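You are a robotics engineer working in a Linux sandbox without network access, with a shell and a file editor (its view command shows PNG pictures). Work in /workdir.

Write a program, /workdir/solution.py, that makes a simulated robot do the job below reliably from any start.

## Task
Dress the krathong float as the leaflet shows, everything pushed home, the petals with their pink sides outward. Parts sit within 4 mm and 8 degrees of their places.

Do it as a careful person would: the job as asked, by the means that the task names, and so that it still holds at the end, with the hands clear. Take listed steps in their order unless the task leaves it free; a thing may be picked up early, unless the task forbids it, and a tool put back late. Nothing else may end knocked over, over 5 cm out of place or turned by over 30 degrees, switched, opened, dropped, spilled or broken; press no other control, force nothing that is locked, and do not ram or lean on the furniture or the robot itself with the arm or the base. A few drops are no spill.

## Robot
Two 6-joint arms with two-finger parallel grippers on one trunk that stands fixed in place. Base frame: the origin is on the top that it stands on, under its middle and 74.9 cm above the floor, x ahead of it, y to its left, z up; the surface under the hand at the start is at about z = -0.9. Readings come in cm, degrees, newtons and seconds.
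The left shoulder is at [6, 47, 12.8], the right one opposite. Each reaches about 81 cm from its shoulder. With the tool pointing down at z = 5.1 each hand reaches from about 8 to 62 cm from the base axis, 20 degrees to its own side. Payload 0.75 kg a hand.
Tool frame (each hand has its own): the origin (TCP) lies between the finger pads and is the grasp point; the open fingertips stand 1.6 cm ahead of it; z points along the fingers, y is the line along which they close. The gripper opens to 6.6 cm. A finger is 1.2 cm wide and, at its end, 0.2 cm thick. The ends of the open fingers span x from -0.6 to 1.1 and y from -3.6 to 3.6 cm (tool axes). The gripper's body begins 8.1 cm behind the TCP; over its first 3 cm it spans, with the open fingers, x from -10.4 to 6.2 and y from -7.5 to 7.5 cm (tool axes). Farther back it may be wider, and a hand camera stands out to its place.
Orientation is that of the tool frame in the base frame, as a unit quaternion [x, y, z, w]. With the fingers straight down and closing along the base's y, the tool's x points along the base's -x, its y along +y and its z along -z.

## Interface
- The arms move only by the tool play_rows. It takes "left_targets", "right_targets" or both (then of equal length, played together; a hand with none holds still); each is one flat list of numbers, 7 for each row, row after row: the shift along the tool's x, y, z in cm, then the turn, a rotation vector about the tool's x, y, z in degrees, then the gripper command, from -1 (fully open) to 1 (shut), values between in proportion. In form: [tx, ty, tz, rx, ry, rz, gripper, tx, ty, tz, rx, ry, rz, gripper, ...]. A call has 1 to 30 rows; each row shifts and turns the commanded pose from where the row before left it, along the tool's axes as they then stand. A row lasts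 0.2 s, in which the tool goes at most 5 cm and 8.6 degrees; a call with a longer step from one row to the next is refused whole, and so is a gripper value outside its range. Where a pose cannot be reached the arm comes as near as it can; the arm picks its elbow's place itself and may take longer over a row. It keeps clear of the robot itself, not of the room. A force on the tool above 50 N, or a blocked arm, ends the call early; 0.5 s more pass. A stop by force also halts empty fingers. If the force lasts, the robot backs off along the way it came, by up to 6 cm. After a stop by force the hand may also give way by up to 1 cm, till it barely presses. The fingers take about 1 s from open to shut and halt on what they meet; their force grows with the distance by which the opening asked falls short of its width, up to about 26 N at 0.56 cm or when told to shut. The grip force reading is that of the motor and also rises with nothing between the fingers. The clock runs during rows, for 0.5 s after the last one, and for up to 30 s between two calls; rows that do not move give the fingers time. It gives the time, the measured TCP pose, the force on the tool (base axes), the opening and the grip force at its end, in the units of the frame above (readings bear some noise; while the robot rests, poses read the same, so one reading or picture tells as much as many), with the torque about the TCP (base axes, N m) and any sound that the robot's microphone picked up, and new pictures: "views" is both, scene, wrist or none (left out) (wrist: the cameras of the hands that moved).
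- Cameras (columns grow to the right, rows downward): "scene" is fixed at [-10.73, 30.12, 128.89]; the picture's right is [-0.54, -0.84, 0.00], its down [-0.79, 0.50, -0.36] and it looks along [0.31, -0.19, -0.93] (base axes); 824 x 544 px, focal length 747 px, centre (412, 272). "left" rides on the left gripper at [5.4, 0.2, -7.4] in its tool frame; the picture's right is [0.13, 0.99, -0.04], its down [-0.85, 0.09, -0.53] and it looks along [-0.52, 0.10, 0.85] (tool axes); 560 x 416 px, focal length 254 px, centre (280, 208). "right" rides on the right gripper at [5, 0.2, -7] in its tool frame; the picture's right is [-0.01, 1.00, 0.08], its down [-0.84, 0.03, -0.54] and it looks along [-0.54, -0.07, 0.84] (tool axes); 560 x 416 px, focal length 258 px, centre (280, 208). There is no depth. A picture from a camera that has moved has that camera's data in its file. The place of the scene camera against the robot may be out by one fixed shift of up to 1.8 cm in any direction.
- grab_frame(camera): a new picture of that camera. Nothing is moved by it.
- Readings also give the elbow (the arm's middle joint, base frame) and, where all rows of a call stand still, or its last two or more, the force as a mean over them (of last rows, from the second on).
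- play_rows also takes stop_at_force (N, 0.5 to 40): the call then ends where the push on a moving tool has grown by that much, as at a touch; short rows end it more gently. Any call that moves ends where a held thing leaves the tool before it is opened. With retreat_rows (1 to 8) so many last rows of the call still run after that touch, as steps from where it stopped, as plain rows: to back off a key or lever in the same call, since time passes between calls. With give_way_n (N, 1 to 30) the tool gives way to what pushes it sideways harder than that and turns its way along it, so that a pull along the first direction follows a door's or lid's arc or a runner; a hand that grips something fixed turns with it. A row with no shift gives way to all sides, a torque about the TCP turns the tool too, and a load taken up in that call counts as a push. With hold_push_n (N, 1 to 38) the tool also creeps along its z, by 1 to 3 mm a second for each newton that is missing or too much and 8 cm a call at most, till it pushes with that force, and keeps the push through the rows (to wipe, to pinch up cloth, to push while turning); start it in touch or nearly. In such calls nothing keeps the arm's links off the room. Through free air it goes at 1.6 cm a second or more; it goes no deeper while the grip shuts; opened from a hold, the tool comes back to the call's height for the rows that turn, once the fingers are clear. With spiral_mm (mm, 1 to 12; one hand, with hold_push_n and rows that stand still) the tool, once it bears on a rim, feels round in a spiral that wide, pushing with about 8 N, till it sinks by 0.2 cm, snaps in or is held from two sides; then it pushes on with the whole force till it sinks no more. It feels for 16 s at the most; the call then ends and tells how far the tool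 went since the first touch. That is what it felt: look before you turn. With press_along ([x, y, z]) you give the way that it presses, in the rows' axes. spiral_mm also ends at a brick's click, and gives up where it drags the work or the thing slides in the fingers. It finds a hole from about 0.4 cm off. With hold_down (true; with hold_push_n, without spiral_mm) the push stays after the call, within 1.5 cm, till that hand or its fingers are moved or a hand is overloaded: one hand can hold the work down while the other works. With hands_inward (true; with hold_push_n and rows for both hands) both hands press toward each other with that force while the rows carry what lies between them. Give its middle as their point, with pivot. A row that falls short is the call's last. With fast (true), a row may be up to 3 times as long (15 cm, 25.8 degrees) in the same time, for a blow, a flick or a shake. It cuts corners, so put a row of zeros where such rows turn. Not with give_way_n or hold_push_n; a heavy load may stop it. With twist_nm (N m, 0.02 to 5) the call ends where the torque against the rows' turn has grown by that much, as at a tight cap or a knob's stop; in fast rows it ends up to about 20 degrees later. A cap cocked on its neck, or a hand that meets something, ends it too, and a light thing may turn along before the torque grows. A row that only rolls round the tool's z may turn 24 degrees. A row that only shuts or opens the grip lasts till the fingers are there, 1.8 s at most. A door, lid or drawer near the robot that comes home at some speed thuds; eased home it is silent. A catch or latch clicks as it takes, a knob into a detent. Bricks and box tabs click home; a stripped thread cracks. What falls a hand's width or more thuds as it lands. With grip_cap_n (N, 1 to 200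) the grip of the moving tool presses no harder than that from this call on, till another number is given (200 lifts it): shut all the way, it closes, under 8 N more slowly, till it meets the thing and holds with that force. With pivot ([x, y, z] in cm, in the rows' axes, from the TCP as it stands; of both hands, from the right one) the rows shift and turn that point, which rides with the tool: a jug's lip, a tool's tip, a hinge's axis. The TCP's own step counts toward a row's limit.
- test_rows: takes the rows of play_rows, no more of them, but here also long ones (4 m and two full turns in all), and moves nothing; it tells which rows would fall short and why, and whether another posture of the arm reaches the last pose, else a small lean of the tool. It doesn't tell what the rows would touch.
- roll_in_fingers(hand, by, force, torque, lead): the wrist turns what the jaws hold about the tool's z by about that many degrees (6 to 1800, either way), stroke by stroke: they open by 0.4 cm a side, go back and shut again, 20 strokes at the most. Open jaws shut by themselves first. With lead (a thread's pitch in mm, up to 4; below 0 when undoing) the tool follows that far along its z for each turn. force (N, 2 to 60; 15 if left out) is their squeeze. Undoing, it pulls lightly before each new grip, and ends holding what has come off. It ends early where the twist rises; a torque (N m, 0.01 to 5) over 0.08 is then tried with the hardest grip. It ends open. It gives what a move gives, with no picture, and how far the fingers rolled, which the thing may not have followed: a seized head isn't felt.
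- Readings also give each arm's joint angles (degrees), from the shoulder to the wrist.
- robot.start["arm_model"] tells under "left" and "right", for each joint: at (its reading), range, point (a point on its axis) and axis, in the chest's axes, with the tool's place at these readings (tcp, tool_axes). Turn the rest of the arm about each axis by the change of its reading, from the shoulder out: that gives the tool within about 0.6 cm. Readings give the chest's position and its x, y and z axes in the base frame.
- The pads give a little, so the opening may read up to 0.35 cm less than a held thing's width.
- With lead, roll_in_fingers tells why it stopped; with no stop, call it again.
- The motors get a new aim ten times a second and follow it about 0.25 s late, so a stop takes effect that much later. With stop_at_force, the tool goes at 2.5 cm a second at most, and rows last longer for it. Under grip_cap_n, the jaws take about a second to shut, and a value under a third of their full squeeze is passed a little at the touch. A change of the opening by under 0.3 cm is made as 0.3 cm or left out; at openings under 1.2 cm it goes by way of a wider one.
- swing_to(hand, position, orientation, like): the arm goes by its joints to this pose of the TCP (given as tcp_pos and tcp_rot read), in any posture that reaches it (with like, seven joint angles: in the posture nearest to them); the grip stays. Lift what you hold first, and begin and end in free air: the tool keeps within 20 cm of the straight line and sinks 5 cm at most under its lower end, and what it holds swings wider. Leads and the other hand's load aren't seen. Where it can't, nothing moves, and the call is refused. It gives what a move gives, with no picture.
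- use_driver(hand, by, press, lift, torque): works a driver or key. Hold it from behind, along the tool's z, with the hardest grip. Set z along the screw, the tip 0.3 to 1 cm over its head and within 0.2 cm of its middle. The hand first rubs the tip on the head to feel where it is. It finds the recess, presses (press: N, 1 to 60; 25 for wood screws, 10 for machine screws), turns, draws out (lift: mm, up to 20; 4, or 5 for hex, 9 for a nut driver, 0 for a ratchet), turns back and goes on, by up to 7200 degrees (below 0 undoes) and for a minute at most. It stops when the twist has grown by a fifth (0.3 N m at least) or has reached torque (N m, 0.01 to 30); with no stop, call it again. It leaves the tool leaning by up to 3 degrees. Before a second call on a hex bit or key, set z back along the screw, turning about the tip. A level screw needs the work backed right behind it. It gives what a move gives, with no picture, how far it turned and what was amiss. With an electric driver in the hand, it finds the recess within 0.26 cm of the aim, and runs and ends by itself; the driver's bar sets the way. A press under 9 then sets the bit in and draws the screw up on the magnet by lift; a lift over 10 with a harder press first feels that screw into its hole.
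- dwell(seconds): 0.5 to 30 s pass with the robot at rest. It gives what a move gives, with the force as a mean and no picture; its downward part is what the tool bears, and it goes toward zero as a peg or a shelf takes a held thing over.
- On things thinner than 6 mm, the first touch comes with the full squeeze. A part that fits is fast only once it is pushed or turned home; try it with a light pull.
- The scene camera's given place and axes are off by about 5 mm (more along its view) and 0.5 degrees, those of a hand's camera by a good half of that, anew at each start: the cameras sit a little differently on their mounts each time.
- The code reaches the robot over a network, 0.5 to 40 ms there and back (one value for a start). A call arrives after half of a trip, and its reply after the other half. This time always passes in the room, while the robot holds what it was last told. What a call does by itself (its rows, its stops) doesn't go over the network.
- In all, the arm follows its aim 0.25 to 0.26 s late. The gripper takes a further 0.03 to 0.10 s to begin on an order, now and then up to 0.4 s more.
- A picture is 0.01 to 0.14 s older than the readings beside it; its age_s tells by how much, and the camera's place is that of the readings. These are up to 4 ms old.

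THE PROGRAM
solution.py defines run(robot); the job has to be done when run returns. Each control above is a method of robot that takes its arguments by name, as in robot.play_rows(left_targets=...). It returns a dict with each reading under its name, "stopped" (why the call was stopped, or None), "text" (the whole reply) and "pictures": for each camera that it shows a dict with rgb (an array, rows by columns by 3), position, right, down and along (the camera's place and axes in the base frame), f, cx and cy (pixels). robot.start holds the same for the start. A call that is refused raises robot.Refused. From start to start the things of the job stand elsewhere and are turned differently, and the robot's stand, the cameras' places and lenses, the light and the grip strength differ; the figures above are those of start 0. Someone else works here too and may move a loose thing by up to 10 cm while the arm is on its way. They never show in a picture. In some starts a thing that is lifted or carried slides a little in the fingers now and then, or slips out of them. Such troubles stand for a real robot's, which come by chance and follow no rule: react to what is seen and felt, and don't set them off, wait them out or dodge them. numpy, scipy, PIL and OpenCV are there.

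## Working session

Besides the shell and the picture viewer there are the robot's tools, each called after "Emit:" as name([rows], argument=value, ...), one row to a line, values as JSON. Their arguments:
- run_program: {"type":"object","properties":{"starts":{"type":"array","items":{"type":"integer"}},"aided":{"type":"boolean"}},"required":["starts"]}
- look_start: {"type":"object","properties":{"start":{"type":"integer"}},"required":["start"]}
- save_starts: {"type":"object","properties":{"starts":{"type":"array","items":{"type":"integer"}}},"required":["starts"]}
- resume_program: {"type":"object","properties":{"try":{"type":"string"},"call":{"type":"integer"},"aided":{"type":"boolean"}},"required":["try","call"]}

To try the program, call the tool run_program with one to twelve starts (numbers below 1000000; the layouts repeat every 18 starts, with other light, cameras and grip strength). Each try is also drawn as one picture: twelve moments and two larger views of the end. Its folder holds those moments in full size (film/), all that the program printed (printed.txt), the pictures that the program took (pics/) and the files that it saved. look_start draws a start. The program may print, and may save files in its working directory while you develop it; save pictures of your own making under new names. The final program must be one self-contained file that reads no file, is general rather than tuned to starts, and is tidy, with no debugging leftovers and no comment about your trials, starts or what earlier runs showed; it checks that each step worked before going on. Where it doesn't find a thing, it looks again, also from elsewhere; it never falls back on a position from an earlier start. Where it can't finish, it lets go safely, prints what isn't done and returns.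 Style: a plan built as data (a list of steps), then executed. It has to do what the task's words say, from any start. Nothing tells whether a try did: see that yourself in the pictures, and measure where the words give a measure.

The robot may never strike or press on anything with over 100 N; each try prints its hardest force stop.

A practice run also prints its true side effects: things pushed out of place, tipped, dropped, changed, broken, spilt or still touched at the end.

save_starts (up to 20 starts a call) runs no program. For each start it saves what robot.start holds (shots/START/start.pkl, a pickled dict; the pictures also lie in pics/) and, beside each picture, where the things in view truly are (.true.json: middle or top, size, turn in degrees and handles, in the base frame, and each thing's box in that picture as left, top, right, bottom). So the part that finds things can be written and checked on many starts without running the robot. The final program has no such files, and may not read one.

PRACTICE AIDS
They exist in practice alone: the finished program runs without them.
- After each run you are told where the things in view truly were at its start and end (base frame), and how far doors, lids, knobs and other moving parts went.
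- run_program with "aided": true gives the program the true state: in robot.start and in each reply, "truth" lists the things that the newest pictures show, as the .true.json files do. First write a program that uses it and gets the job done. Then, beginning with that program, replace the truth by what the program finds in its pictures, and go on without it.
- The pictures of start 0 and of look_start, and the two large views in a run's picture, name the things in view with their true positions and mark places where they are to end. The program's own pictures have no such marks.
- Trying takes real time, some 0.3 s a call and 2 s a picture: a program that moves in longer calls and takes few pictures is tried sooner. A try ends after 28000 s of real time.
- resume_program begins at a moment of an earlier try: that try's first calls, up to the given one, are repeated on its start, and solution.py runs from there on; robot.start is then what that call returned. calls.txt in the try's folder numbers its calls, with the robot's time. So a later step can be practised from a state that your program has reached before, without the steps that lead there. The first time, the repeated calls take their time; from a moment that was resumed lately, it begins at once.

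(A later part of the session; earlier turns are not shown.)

View /workdir/v/a.jpg

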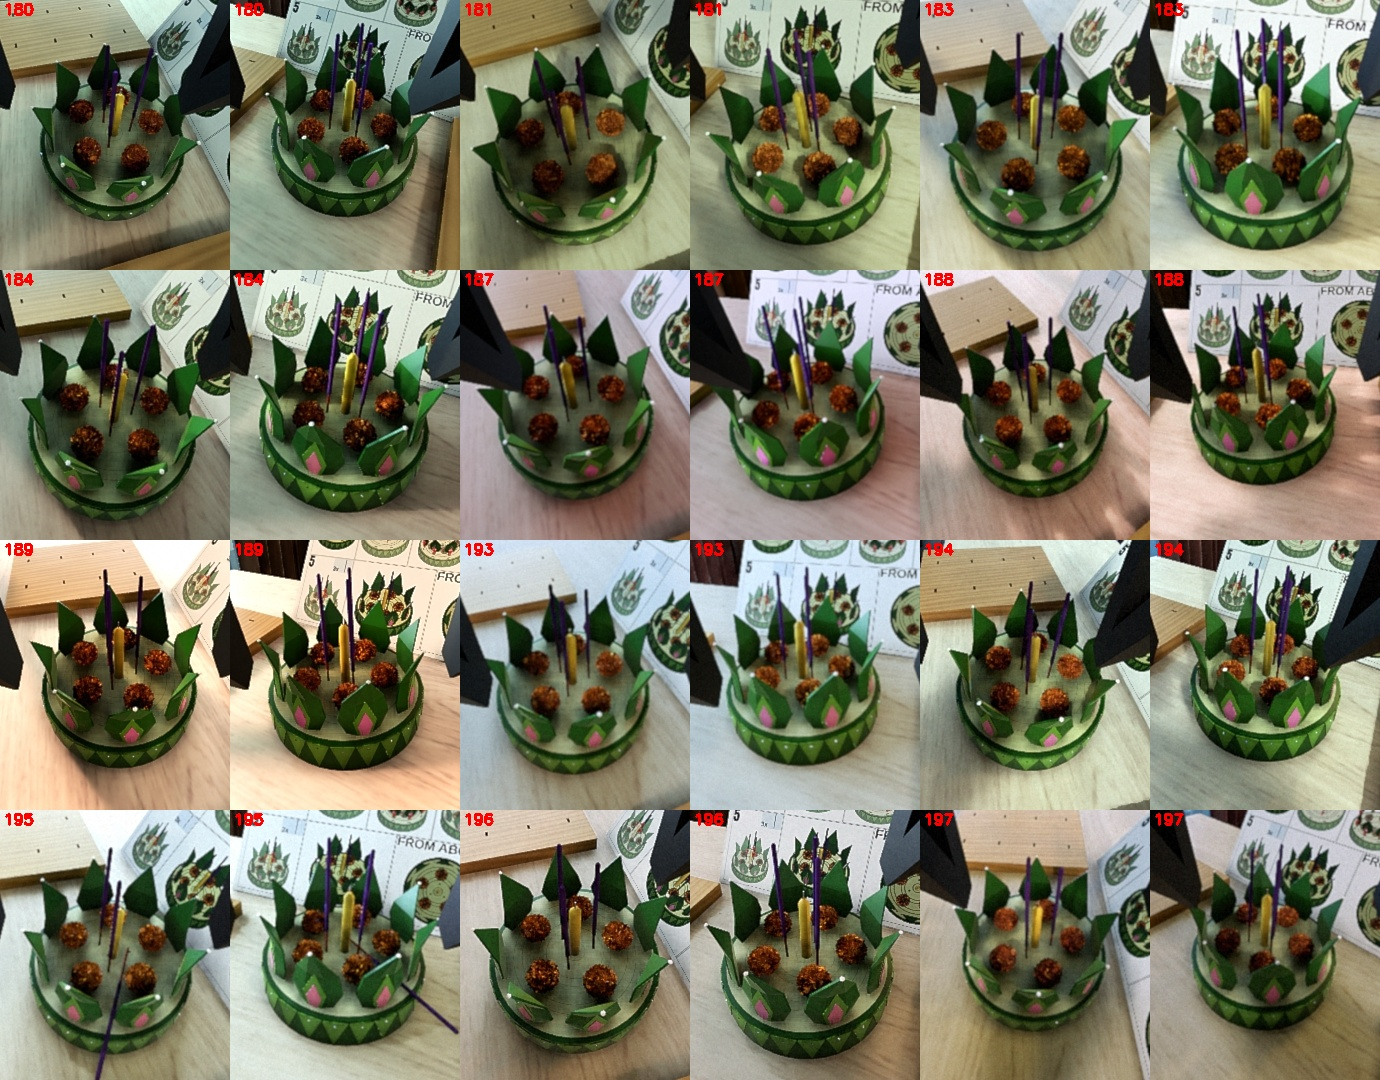

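```bash
cd /workdir && ls && wc -l src/*.py && cat src/60_job.py
```

```text
build.py
dev
mont.py
old
pics
runs
shots
solution.py
src
start0
v
z.py
  199 src/10_base.py
  166 src/15_shapes.py
  250 src/20_arm.py
   85 src/25_outline.py
  127 src/30_float.py
  187 src/40_room.py
  173 src/50_find.py
  121 src/55_plan.py
  395 src/60_job.py
 1703 total

# ---------------------------------------------------------------- the job

# Views as turn from the arm's own heading, lean and roll in degrees, and distance.
HIGH_VIEWS = [(0, 15, 0, 22), (0, 25, 80, 21), (0, 22, 145, 21), (30, 30, 60, 21), (-30, 30, 0, 21),
              (-25, 25, -80, 22), (0, 22, -145, 21), (25, 15, -60, 24)]
LOW_VIEWS = [(-60, 35, 0, 19), (-30, 20, 0, 23), (-20, 45, 0, 19), (0, 30, 0, 16), (20, 45, 0, 19),
             (30, 20, 0, 23), (60, 35, 0, 19)]
WIDE_VIEWS = [(-40, 22, 0, 40), (-10, 15, 0, 35), (35, 18, 0, 37), (70, 22, 0, 40)]
FLOAT_VIEWS = [(-25, 12, 0, 36), (25, 25, 0, 36)]
IN_HAND = np.array([0.3, 0.12, 0.3, 0.025, 0.08, 0.025])  # how far a part may sit off, along and round the tool's axes


class Job:
    """Carries out steps, each of which checks its own result."""

    def __init__(self, robot):
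        self.arms = [Arm(robot, hand) for hand in HANDS]
        for arm, partner in zip(self.arms, self.arms[::-1]):
            arm.partner = partner
        self.homes = {arm: arm.tool for arm in self.arms}
        self.room, self.leaflet, self.stations = None, None, {}
        self.sightings, self.calibrated = [], False
        self.failures = []  # the tool poses of grasps that went wrong
        self.close_ups = []  # pictures in which a part was not as expected
        self.side_view = None  # the other hand's picture of the held part, with the holding tool's pose then

    def execute(self, plan):
        for step in plan:
            trace("STEP", step.action)  #D
            try:
                getattr(self, step.action)(*step.args)
            except Trouble:
                self.failures += [grasp.part.pose @ grasp.tool for grasp in step.args if isinstance(grasp, Grasp)]
                raise

    def count(self):
        return len(self.room.seated()) if self.room else 0

    def preparation(self):
        """The steps that find out how things stand, at the start or after a trouble."""
        if not self.calibrated:
            actions = ["wake", "find_float", "learn_arms", "survey", "choose_stations", "refine_arms"]
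        elif any(arm.kind for arm in self.arms):
            actions = ["wake", "inspect_float", "choose_stations"]
        else:
            actions = ["wake", "inspect_float", "survey", "choose_stations"]
        return [Step(action) for action in actions]

    # ------------------------------------------------------------ getting about

    def wake(self):
        for arm in self.arms:
            arm.resume()
            if arm.kind and not arm.feels(arm.kind):
                trace("LOST", arm.kind.name, arm.tool[:3, 3], arm.width)  #D
                arm.kind = arm.hold = None

    def travel(self, arm, goal, elbow_room=5.0):
        """Take the tool to a pose by a clear way, sending the other hand off where it is near."""
        q = arm.chain.inverse(goal, margin=4 * DEG)
        if q is None:
            raise Trouble("the %s hand can't reach its goal" % arm.hand)
        if Space(self.room, arm).room_to_partner(q) < elbow_room or not self.move(arm, q):
            self.park(arm.partner)
            if not self.move(arm, q):
                raise Trouble("the %s hand has no clear way" % arm.hand)

    def move(self, arm, q):
        legs = Space(self.room, arm).way(q)
        for leg in legs or []:
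            arm.follow(leg)
        return legs is not None

    def park(self, arm):
        rest = pose((22, 26 * arm.side, 28), tool_axes(-50 * DEG * arm.side, 18 * DEG))
        if gap(arm.tool, rest)[0] > 2 and not self.move(arm, arm.chain.inverse(rest)):
            raise Trouble("the %s hand has no clear way" % arm.hand)

    def roomy(self, arm, T, need=2.0):
        q = arm.chain.inverse(T)
        return q is not None and overhang(q) < 13.5 and Space(self.room, arm).room_to_things(q) > need

    def look_at(self, arm, target, views):
        """Pictures of a target from these views, or from the nearest ones that the arm can take."""
        arm.fingers(Arm.OPEN)
        self.park(arm.partner)
        for turn, lean, roll, distance in views:
            heading = arm.chain.heading(target) + arm.side * turn * DEG
            for factor, more in itertools.product((1, 1.15, 0.85, 1.3), (0, 10, -10, 20)):
                T = arm.view(target, heading, (lean + more) * DEG, roll * DEG, distance * factor)
                if self.roomy(arm, T):
                    self.travel(arm, T)
                    yield arm.look()
                    break
            else:  #D
                trace("no view", arm.hand, turn, lean, roll, distance)  #D

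    # ------------------------------------------------------------ getting to know the room

    def find_float(self):
        """Find the float roughly, and take the room round it as filled till it has been seen."""
        level = FLOAT_HEIGHT - 0.6
        for (turn, shift), arm in itertools.product([(0, 0), (30, 4), (45, 0), (0, -6), (30, -10), (-25, 2)], self.arms):
            view = pose((shift, 0, 0)) @ self.homes[arm] @ flat_pose(0, 0, 0, arm.side * turn * DEG)
            if self.room:
                self.travel(arm, view)
            else:
                arm.partner.go(self.homes[arm.partner])
                arm.go(view)
            shot = arm.look()
            pixels, holes = match_holes(shot, level, 0.96, 1.0)
            trace("find", arm.hand, holes)  #D
            if len(holes) >= 7:
                self.room = Room(fit_flat(HOLES[holes] * 0.96, shot.on_level(pixels, level)), 0.96)
                return
        raise Trouble("the float is not to be seen")

    def sight(self, shot, within=np.inf):
        """Keep where a picture shows the holes; gives the float's pose by them, which must be as expected."""
        room = self.room
        pixels, holes = match_holes(shot, room.top[2, 3], room.scale, 0.8)
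        trace("sight", shot.arm.hand, len(holes))  #D
        if len(holes) < 8:
            return room.top
        self.sightings.append((shot, pixels, holes))
        top = fit_flat(HOLES[holes] * room.scale, shot.on_level(pixels, room.top[2, 3]))
        if gap(top, room.top)[0] > within:
            raise Trouble("the float has been moved")
        return top

    def fit_arms(self):
        """Fit the arms' errors to the sightings; gives the float's pose and size."""
        before = [arm.errors for arm in self.arms]
        if all(sum(shot.arm is arm for shot, _, _ in self.sightings) >= 4 for arm in self.arms):
            top, scale, misses = calibrate(self.arms, self.sightings, self.room.top, self.room.scale)
            trace("cal", top[:3, 3], yaw_of(top) / DEG, scale * 100, misses.max(), len(misses), [round(np.abs(a.errors / ERROR_SPREAD).max(), 1) for a in self.arms])  #D
            if np.sum(misses > 0.7) < 2 and all(np.abs(arm.errors / ERROR_SPREAD).max() < 7 for arm in self.arms):
                return top, scale
        for arm, errors in zip(self.arms, before):
            arm.assume(errors)
        raise Trouble("the float's holes don't fit together from view to view")

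    def learn_arms(self):
        """Measure the arms' errors, and the float's place and size, on its holes."""
        self.sightings, self.leaflet, self.stations = [], None, {}
        first, second = self.arms
        for arm, views in [(first, HIGH_VIEWS[:5]), (second, HIGH_VIEWS), (first, HIGH_VIEWS[5:])]:
            for shot in self.look_at(arm, self.room.top[:3, 3], views):
                self.room.top = self.sight(shot)
        self.room = Room(*self.fit_arms())

    def refine_arms(self):
        """Measure the arms again in postures like those that they will work in."""
        for arm in self.arms:
            for T in (self.stations[arm.partner][2], self.stations[arm][1], self.stations[arm][0]):
                self.travel(arm, T)
                self.sight(arm.look(), 2.0)
            for shot in self.look_at(arm, self.room.top[:3, 3], LOW_VIEWS):
                self.sight(shot, 2.0)
            self.park(arm)
        self.room.correct(*self.fit_arms())
        self.calibrated = True

    def inspect_float(self):
        """See where the float stands now, and what sits in it."""
        room = self.room
        arm = min(self.arms, key=lambda arm: (arm.kind is not None, gap(arm.tool, room.top)[0]))
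        shots = list(self.look_at(arm, room.top[:3, 3], FLOAT_VIEWS))
        top = locate_float(shots, room)
        if gap(top, room.top)[0] > 1.5:
            self.stations = {}
        room.move_float(top)
        room.parts = [part for part in room.parts if part.hole is None] + seated_parts(shots, room)

    def survey(self):
        """Find the leaflet, the racks and the parts that stand in them."""
        room, shots, self.close_ups = self.room, self.close_ups, []
        for turn, shift in [(0, (0, 0)), (-15, (10, -2)), (15, (-3, -8))]:
            for arm in self.arms:
                centre = np.array([self.homes[arm][0, 3] + shift[0], (27 + shift[1]) * arm.side, room.top[2, 3]])
                shots += self.look_at(arm, centre, [(first + turn, *rest) for first, *rest in WIDE_VIEWS])
                self.leaflet = self.leaflet or find_leaflet(shots + [shot for shot, _, _ in self.sightings], room)
                room.fixtures["ahead"] = self.leaflet or room.fixtures["ahead"]
            racks, standing = find_racks(shots, room), []
            for name in ("petal", "marigold", "candle", "incense") if racks else ():
                standing += standing_parts(shots, room, racks.values(), room.kinds[name], standing)
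            if len(standing) + len(room.seated()) == len(HOLES):
                room.parts = [*room.seated().values(), *standing]
                room.fixtures.update(racks)
                return
        raise Trouble("not all parts are to be seen")

    def choose_stations(self):
        self.stations = self.stations or {arm: self.station(arm) for arm in self.arms}

    def station(self, holder):
        """A free spot near the float: the poses in which one hand shows short and long parts and the other looks."""
        room, watcher, choices = self.room, holder.partner, []
        showing, watching = Space(room, holder, loaded=False), Space(room, watcher, loaded=False)
        for away, aside, lift in itertools.product((15, 13, 17, 9, 5), (0, 3, -3, 6, -6), (0, 3, 10)):
            spot = np.array([room.top[0, 3] - away, room.top[1, 3] + aside, room.table + 4 + lift])
            low = pose(spot + UP * 5, tool_axes(holder.chain.heading(spot) + holder.side * 25 * DEG, 32 * DEG))
            shown = [holder.chain.inverse(T) for T in (low, raised(low, 7))]
            if any(q is None for q in shown) or (away < 12 and lift < 10):
                continue
            free = min(distances(room.walls(), spot[None])[0], cdist([spot + UP * 4], showing.points).min() - 3,
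                       *map(showing.room_to_things, shown))
            for turn, lean, distance in [(10, 40, 24), (0, 42, 24), (0, 46, 26), (-10, 46, 28)]:
                heading = watcher.chain.heading(spot) + watcher.side * turn * DEG
                watch = watcher.view(spot + UP * 3.5, heading, lean * DEG, 0, distance)
                q = watcher.chain.inverse(watch)
                if q is not None:
                    apart = min(room_between(Space.body(watcher, q), Space.body(holder, p)) for p in shown)
                    drawback = abs(away - 15) + abs(aside) + 2 * lift + distance - turn / 5
                    choices.append((min(3, free, apart, watching.room_to_things(q)) - 0.03 * drawback,
                                    (low, raised(low, 7), watch)))
        if not choices:
            raise Trouble("there is no spot where the hands can meet")
        trace("station", holder.hand, max(c[0] for c in choices), max(choices, key=lambda c: c[0])[1][0][:3, 3])  #D
        return max(choices, key=lambda choice: choice[0])[1]

    # ------------------------------------------------------------ handling parts

    def sight_part(self, arm, part, spread):
        """A standing part's pose as the hand's camera has it now; None where it isn't there, or not that way round."""
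        room, T, shot = self.room, part.pose, arm.look()
        if part.hole is not None:
            T = register(shot, room)[0] @ inv(room.top) @ T
        fits = [fit_pose([(shot, np.eye(4))], part.kind.solids, T @ flat_pose(0, 0, 0, turn), np.array(spread),
                         floor=room.floor(part), blinds=room.blinds(but=part), runs=2)
                for turn in ((0,) if part.kind.round else (0, np.pi))]
        scores = [mean_match(matches) for _, matches in fits]
        trace("part", part.kind.name, part.hole, (inv(T) @ fits[0][0])[:3, 3], rotvec((inv(T) @ fits[0][0])[:3, :3]) / DEG, np.array(scores))  #D
        keep("part", [shot], part.kind.solids, fits[0][0], room.floor(part))  #D
        if scores[0] > max(0.28, scores[-1] - 0.08):
            return fits[0][0]
        self.close_ups = [shot]
        return None

    def pick(self, grasp):
        arm, part, kind = grasp.arm, grasp.part, grasp.part.kind
        arm.fingers(kind.opening + (0.6 if part.hole is None else 0))
        self.travel(arm, backed(part.pose @ grasp.tool, BACK))
        found = self.sight_part(arm, part, [0.45, 0.45, 0.05, 0.01, 0.01, 1e-4 if kind.round else 0.04])
        if found is None:
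            raise Trouble("the %s is not where it was" % kind.name)
        if part.hole is None:
            self.room.move_rack(part, found)
        goal = found @ grasp.tool
        arm.go(raised(goal, 1.0))
        arm.lower(goal, PAD)
        if np.hypot(*arm.offset(goal, PAD)[:2]) > 0.1:
            arm.creep(goal, PAD, 0)
        hold = inv(arm.tool) @ found
        hold[1, 3] -= (hold @ grasp.tool)[1, 3]
        arm.fingers(0, kind.force)
        trace("grip", arm.width)  #D
        if not arm.feels(kind):
            arm.fingers(kind.opening)
            arm.go(backed(arm.tool, BACK))
            raise Trouble("the fingers missed the %s" % kind.name)
        self.room.parts.remove(part)
        arm.kind, arm.hold = kind, hold
        arm.draw(hold[:3, 3], self.room.depth + 0.8)

    def gauge(self, arm):
        """Measure with both hands' cameras how the part sits in the fingers."""
        low, high, watch = self.stations[arm]
        self.travel(arm, between(low, high, np.clip((np.linalg.norm(arm.hold[:3, 3]) - 6) / 6, 0, 1)), 0)
        if gap(arm.partner.tool, watch)[0] > 1.5 and not self.move(arm.partner, arm.partner.chain.inverse(watch)):
            raise Trouble("the %s hand has no clear way" % arm.partner.hand)
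        arm.partner.fingers(Arm.OPEN)
        own = arm.look()
        self.side_view = arm.partner.look(), own.tool
        views = [(own, own.tool), self.side_view]
        fits = {width: fit_pose(views, arm.kind.solids, arm.hold, IN_HAND * width, about=pose(PAD), runs=2)
                for width in (1, 2.5, 5)}
        best = max(fits, key=lambda width: mean_match(fits[width][1]) - 0.01 * width)
        hold, matches = fit_pose(views, arm.kind.solids, fits[best][0], IN_HAND, about=np.eye(4), runs=3)
        trace("gauge", arm.kind.name, hold[:3, 3], hold[:3, 3] - arm.hold[:3, 3], rotvec(hold[:3, :3] @ arm.hold[:3, :3].T) / DEG, np.array([mean_match([m]) for m in matches]), arm.width, best)  #D
        keep("gauge", [own, self.side_view[0]], arm.kind.solids, own.tool @ hold)  #D
        if mean_match(matches[:1]) < 0.22 or mean_match(matches[1:]) < 0.3:
            raise Trouble("the %s is not in the fingers as it should be" % arm.kind.name)
        arm.hold = hold

    def over_hole(self, grasp, top):
        """The tool pose that has the held part upright on the mouth of its hole."""
        room, hold = self.room, grasp.arm.hold
        mouth = top @ inv(room.top) @ room.mouth(grasp.part.hole)
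        spin = yaw_of(grasp.tool) - yaw_of(inv(hold)) if grasp.part.kind.round else 0.0
        return mouth @ flat_pose(0, 0, 0, spin) @ inv(hold)

    def aim(self, grasp):
        """Hover over the hole and see exactly where it is; gives the tool pose for the part's tip on it."""
        arm, room = grasp.arm, self.room
        goal = self.over_hole(grasp, room.top)
        self.travel(arm, raised(goal, HOVER + 2))
        arm.go(raised(goal, HOVER))
        shot = arm.look()
        hold, matches = fit_pose([(shot, shot.tool), self.side_view], arm.kind.solids, arm.hold, IN_HAND,
                                 about=np.eye(4), runs=2)
        trace("hover", hold[:3, 3] - arm.hold[:3, 3], np.array([mean_match([m]) for m in matches]), arm.width)  #D
        keep("hover", [shot], arm.kind.solids, shot.tool @ hold)  #D
        if mean_match(matches[:1]) < 0.25 or gap(hold, arm.hold)[0] > 0.2:
            return None
        arm.hold = between(arm.hold, hold, 0.5)
        return self.over_hole(grasp, self.sight_hole(shot, grasp.part.hole))

    def sight_hole(self, shot, hole, may_peek=True):
        """The float's pose as the hovering hand sees it; the hand steps aside for that where no hole shows."""
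        arm, room = shot.arm, self.room
        held = [(solid, shot.tool @ arm.hold) for solid in arm.kind.solids]
        top, found = register(shot, room)
        if len(found) < 4 and not float_in_place(shot, room, held):
            raise Trouble("the float is not where it was")
        if may_peek and hole not in found and len(found) < 2:
            space, rim = Space(room, arm), apply(room.mouth(hole), ring(0.7, 8))
            for shift in np.vstack([ring(way, 12) + UP * rise for way in (1, 2, 3, 4) for rise in (0.5, 2.5)]):
                if shot.sees(rim - shift, held + [(solid, pose(-shift) @ T) for solid, T in room.blinds()]).all():
                    path = arm.chain.line(arm.q, pose(shift) @ shot.tool)
                    if path and space.clear(path, min(0.7, 0.8 * space.room_at(arm.q))):
                        trace("peek", shift)  #D
                        arm.follow(path, 1.2)
                        top = self.sight_hole(arm.look(), hole, False)
                        arm.go(raised(shot.tool, 1.0))
                        arm.go(shot.tool)
                        return top
        if len(found) >= 3 or gap(top, room.top)[0] > 0.3:
            room.move_float(flat_pose(*top[:2, 3], room.top[2, 3], yaw_of(top)))
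        return top

    def insert(self, grasp):
        """Push the held part down to the bottom of its hole."""
        arm, room = grasp.arm, self.room
        for attempt, shift in enumerate([0, 0, 0.1, -0.1, 0, 0.2, -0.2, 0]):
            goal = self.aim(grasp)
            if goal is not None:
                tip = arm.hold[:3, 3]
                goal = pose(shift * unit(goal[:3, 0] * [1, 1, 0])) @ goal
                arm.line_up(goal, tip)
                depth = arm.sink(goal, tip, room.depth)
                trace("SUNK" if abs(depth - room.depth) < 0.5 else "MISS", arm.kind.name, grasp.part.hole, attempt, depth)  #D
                if abs(depth - room.depth) < 0.5:
                    return
                arm.draw(tip, depth + 0.8)
            if goal is None or attempt in (0, 3, 6) or depth > 0.6:
                self.gauge(arm)
        raise Trouble("the %s won't go home" % arm.kind.name)

    def release(self, grasp):
        """Let go of the part, and see that it stays."""
        arm, part, room = grasp.arm, grasp.part, self.room
        arm.kind = arm.hold = None
        part.pose = room.seat(part.hole)
        room.parts.append(part)
        arm.fingers(part.kind.opening)
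        arm.go(backed(arm.tool, BACK))
        if self.sight_part(arm, part, [0.05, 0.05, 0.3, 0.03, 0.03, 1e-4 if part.kind.round else 0.04]) is None:
            raise Trouble("the %s did not stay in its hole" % part.kind.name)

    def check_dressing(self):
        if self.count() < len(HOLES):
            raise Trouble("a part has left the float")

    def put_down(self, arm):
        """Lower what a hand still holds onto a free spot of the bench, and let go there."""
        if arm.kind:
            self.travel(arm, self.station(arm)[1])
            lowest = min(apply(arm.tool @ arm.hold, arm.kind.skin)[:, 2].min(), hand_corners(arm.tool, Arm.OPEN)[:, 2].min())
            arm.go(raised(arm.tool, self.room.table + 0.3 - lowest))
            arm.kind = arm.hold = None
        arm.fingers(Arm.OPEN)


def run(robot):
    job, troubles = Job(robot), []
    expose(job)  #D
    ending = [Step("inspect_float"), Step("check_dressing")] + [Step("park", (arm,)) for arm in job.arms]
    while len(troubles) < 20 and sum(count == job.count() for count, _ in troubles) < 4:
        try:
            job.execute(job.preparation())
            job.execute(Planner(job.room, job.arms, job.failures).plan() + ending)
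            print("The krathong is dressed.")
            return
        except (Trouble, robot.Refused) as trouble:
            trace("TROUBLE", trouble)  #D
            troubles.append((job.count(), trouble))
    for arm in job.arms if job.room else ():
        try:
            job.execute([Step("wake"), Step("put_down", (arm,)), Step("park", (arm,))])
        except (Trouble, robot.Refused) as trouble:
            print("The %s hand stays where it is: %s." % (arm.hand, trouble))
    lacking = [name for hole, name in enumerate(HOLE_KINDS) if not job.room or hole not in job.room.seated()]
    print("Not done, since %s. The float lacks: %s." % (troubles[-1][1], ", ".join(lacking) or "nothing"))
```

```bash
cd /workdir && cat src/20_arm.py
```

```text
# ---------------------------------------------------------------- cameras

def camera_pose(picture):
    axes = np.c_[picture["right"], picture["down"], picture["along"]]
    return pose(picture["position"], Rotation.from_matrix(axes).as_matrix())


class Shot:
    """A hand camera's picture with the readings that go with it."""

    def __init__(self, arm, picture):
        self.arm, self.q, self.rgb, self.maps = arm, arm.q, np.asarray(picture["rgb"]), {}
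        self.centre = np.array([picture["cx"], picture["cy"]]) - 0.5
        self.rest = inv(arm.model.forward(self.q)) @ camera_pose(picture) @ inv(arm.mount)
        self.fingers = finger_solids(arm.tool, arm.width) + finger_solids(arm.partner.tool, arm.partner.width)
        self.place()

    def place(self):
        """Put the camera where the arm's calibration says that it truly was."""
        self.tool = self.arm.chain.forward(self.q) @ self.rest
        self.camera, self.f = self.tool @ self.arm.lens, self.arm.f

    @property
    def eye(self):
        return self.camera[:3, 3]

    def project(self, points):
        local = apply(inv(self.camera), points)
        return local[..., :2] / np.maximum(local[..., 2:], 0.5) * self.f + self.centre

    def rays(self, pixels):
        flat = (np.asarray(pixels, float) - self.centre) / self.f
        return np.concatenate([flat, np.ones_like(flat[..., :1])], -1) @ self.camera[:3, :3].T

    def on_level(self, pixels, z):
        rays = self.rays(pixels)
        return self.eye + rays * ((z - self.eye[2]) / np.minimum(rays[..., 2:], -1e-3))

    def shows(self, pixels, margin=0):
        return np.all(np.abs(pixels - self.centre) < self.centre - margin, axis=-1)

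    def sample(self, tint, pixels):
        """How near the colour at these pixels (rows by columns by 2) is to a tint; without one, the colour itself."""
        if tint not in self.maps:
            image = cv2.GaussianBlur(self.rgb.astype(np.float32), (0, 0), 0.6) + 10
            if tint:
                r, g, b = cv2.split(np.log(image))
                image = -np.hypot(1.6 * (r - g - TINTS[tint][0]), b - g - TINTS[tint][1])
            self.maps[tint] = image
        return cv2.remap(self.maps[tint], pixels.astype(np.float32), None, cv2.INTER_LINEAR,
                         borderMode=cv2.BORDER_REPLICATE)

    def sees(self, points, blinds=()):
        """Which points lie in the picture and behind neither a finger nor one of the (solid, pose) pairs."""
        seen = self.shows(self.project(points), 4) & ((points - self.eye) @ self.camera[:3, 2] > 2)
        ways = unit(points - self.eye)
        for solid, T in [*self.fingers, *blinds]:
            near = seen & (np.linalg.norm(np.cross(ways, apply(T, solid.middle) - self.eye), axis=1) < solid.radius)
            if near.any():
                seen[near] = solid.hit(apply(inv(T), self.eye), apply(inv(T), points[near])) > 1
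        return seen


# ---------------------------------------------------------------- arms

class Arm:
    """Moves one arm in true poses, making up for its joints' errors and friction."""

    OPEN = 6.6

    def __init__(self, robot, hand):
        start = robot.start
        self.robot, self.hand, self.partner = robot, hand, None
        self.model = Chain(start["arm_model"][hand], np.array(start["chest position"]))
        self.side = np.sign(self.model.shoulder[1])
        self.sag = np.array([0, 1, 0.4, 0, 0, 0]) * DEG  # joint minus aim, without friction
        self.grip = -1.0
        self.kind = self.hold = None  # what it holds, and that part's pose in the tool frame
        self.note(start)
        self.aim = self.q
        self.focal = start["pictures"][hand]["f"]
        self.field = start["pictures"][hand]["cy"] / self.focal  # the slope of the picture's upper edge
        self.mount = inv(self.model.forward(self.q)) @ camera_pose(start["pictures"][hand])
        self.assume(np.zeros(49))

    def assume(self, errors):
        """Take these as the errors of the joints, of the camera's seat and of its focal length."""
        self.errors = errors
        self.chain = self.model.bent(errors[:42].reshape(6, 7))
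        self.lens = self.mount @ pose(errors[42:45], rot(errors[45:48]))
        self.f = self.focal * (1 + errors[48])

    def note(self, reply):
        """Take in a reply's readings; the tool's pose adds digits to the joint angles."""
        h = self.hand
        self.width = reply[h + "_grip_width"]
        self.force = np.array(reply[h + "_contact_force"])  #D
        q = np.array(reply[h + "_joint angles"])[JOINTS] * DEG
        T, J = self.model.jacobian(q)
        turn = rotvec(Rotation.from_quat(reply[h + "_tcp_rot"]).as_matrix() @ T[:3, :3].T)
        self.q = q + damped_step(J, np.r_[reply[h + "_tcp_pos"] - T[:3, 3], turn], 12, 15)

    @property
    def tool(self):
        return self.chain.forward(self.q)

    def view(self, target, heading, lean, roll, distance):
        """The tool pose that has a target so far from the camera, and ahead of the fingertips in its picture."""
        R = tool_axes(heading, lean, roll)
        eye = target - R @ self.lens[:3, :3] @ unit(np.array([0, -0.25, 1])) * distance
        return pose(eye - R @ self.lens[:3, 3], R)

    def look(self):
        return Shot(self, self.play([], still=2, views="wrist")["pictures"][self.hand])

    def resume(self):
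        """Give the motors a known aim where the arm stands, since rows only count from the last one."""
        self.aim = self.q - self.sag
        T = self.model.forward(self.aim)
        try:
            self.note(self.robot.swing_to(
                hand=self.hand, position=T[:3, 3].tolist(), like=(np.insert(self.aim, 2, 0) / DEG).tolist(),
                orientation=Rotation.from_matrix(T[:3, :3]).as_quat().tolist()))
        except self.robot.Refused:
            self.aim = self.q

    def play(self, aims, still=0, views="none", **options):
        """Lead the motors' aim through these joint angles, one row each."""
        before = self.q
        aims = [self.aim, *aims]
        way = np.sign(aims[-1] - aims[max(len(aims) - 3, 0)])
        aims = aims[1:] + aims[-1:] * still
        for first in range(0, len(aims), 30):
            rows = []
            for q in aims[first:first + 30]:
                step = inv(self.model.forward(self.aim)) @ self.model.forward(q)
                rows += [*step[:3, 3], *(rotvec(step[:3, :3]) / DEG), self.grip]
                self.aim = q
            targets = {self.hand + "_targets": [float(v) for v in rows]}
            reply = self.robot.play_rows(views=views, **targets, **options)
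            self.note(reply)
            if reply["stopped"] or "out of reach" in reply["text"]:
                self.resume()
                raise Trouble("the %s hand was stopped" % self.hand)
        lag, band = self.q - self.aim, self.band(self.q)
        sliding = (self.q - before) * way > 0.1 * DEG
        self.sag = np.where(sliding, lag + way * band, np.clip(self.sag, lag - band, lag + band))
        return reply

    def load(self, q):
        """How far the arm is stretched out, 1 being usual."""
        wrist = self.chain.frames(q)[1][4]
        return (np.hypot(*(wrist - self.chain.shoulder)[:2]) + 10) / 52

    def band(self, q):
        """How far friction lets each joint trail its aim, either way."""
        return np.array([0.1, self.load(q), 0.2, 0.1, 0.08, 0.1]) * DEG

    def follow(self, path, pace=2.5):
        """Go through joint angles, aiming past them by what weight and friction hold back."""
        aims, last = [self.aim], self.q
        side = np.clip((self.aim - self.q + self.sag) / self.band(self.q), -1, 1)
        for q in path:
            side = np.clip(side + (q - last) / (0.2 * DEG), -1, 1)
            self.sag[1] *= self.load(q) / self.load(last)
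            goal, begin = q - self.sag + side * self.band(q), aims[-1]
            length, angle = gap(self.model.forward(begin), self.model.forward(goal))
            count = int(max(length / pace, angle / (6.5 * DEG), np.abs(goal - begin).max() / (7 * DEG))) + 1
            aims += [begin + (goal - begin) * (i + 1) / count for i in range(count)]
            last = q
        if path:
            self.play(aims[1:])

    def go(self, goal, pace=1.2):
        """Move the tool along a straight line."""
        path = self.chain.line(self.q, goal)
        if path is None:
            raise Trouble("the %s hand can't go there" % self.hand)
        self.follow(path, pace)

    def fingers(self, width, force=200):
        """Set the opening; at 0 the fingers shut with the given force."""
        grip = float(np.clip(1 - 2 * width / self.OPEN, -1, 1))
        if grip != self.grip:
            self.grip = grip
            self.play([], still=3, grip_cap_n=force)

    def feels(self, kind):
        """Whether the shut fingers stand as far apart as a part of this kind is thick."""
        return 0.4 * kind.thickness < self.width < 1.3 * kind.thickness + 0.2

    def offset(self, goal, point):
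        """Where a tool point is against where it would be with the tool at the goal."""
        return apply(self.tool, point) - apply(goal, point)

    def creep(self, goal, point, rise, gain=0.8):
        """One small step up or down that steers a tool point toward the goal's plumb line."""
        T, J = self.chain.jacobian(self.q, point)
        turn = rotvec(goal[:3, :3] @ T[:3, :3].T)
        turn *= gain * max(0.0, 1 - 0.7 * DEG / (np.linalg.norm(turn) + 1e-9))
        self.play([self.aim + damped_step(J, np.r_[-gain * self.offset(goal, point)[:2], rise, turn], 6, 1)])
        trace("creep", rise, self.offset(goal, point), self.force, self.width)  #D

    def lower(self, goal, point, height=0.0):
        """Come down in even steps till a tool point is so high above its goal."""
        for _ in range(12):
            left = self.offset(goal, point)[2] - height
            if left < 0.15:
                return
            self.creep(goal, point, -left / np.ceil(left / 0.65))

    def line_up(self, goal, point):
        """Bring a tool point to just above its goal, coming down afresh where it lands beside the plumb line."""
        for within in (0.07, 0.08, 0.1, np.inf):
            self.lower(goal, point, 0.35)
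            if np.hypot(*self.offset(goal, point)[:2]) < within:
                return
            self.go(raised(goal, 3.5))
            self.go(raised(goal, 2.0))

    def sink(self, goal, point, depth):
        """Push a tool point down from its goal till the arm gives way, then ease off; tells how deep it went."""
        give, sunk, sag = 0.0, -self.offset(goal, point)[2], self.sag.copy()
        firm = [0.15 if self.kind.name == "incense" else 0.55, 0.6, depth - 0.4, depth - 0.3]  # where to push harder
        while sunk < depth + 0.7 and give < np.interp(sunk, firm, [0.45, 2, 2, 0.45]):
            before = sunk
            self.creep(goal, point, -0.35 if sunk < 0.6 else -0.5)
            sunk = -self.offset(goal, point)[2]
            give = max(0.0, give + (0.3 if before < 0.6 else 0.45) - (sunk - before))
            if before < 0.6 <= sunk:
                goal = pose(self.offset(goal, point) * [1, 1, 0]) @ goal
        self.creep(self.tool, point, give)
        self.sag = sag
        return sunk

    def draw(self, point, height):
        """Pull a tool point straight up."""
        start = self.tool
        for _ in range(16):
            if self.offset(start, point)[2] > height:
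                return
            self.creep(start, point, 0.65)


def damped_step(J, miss, lever, damping):
    """The joint step that best makes up a miss of place and turn, turns counting with the lever."""
    weight = np.array([1, 1, 1, lever, lever, lever])
    A = J * weight[:, None]
    return np.linalg.solve(A.T @ A + damping ** 2 * np.eye(6), A.T @ (miss * weight))
```

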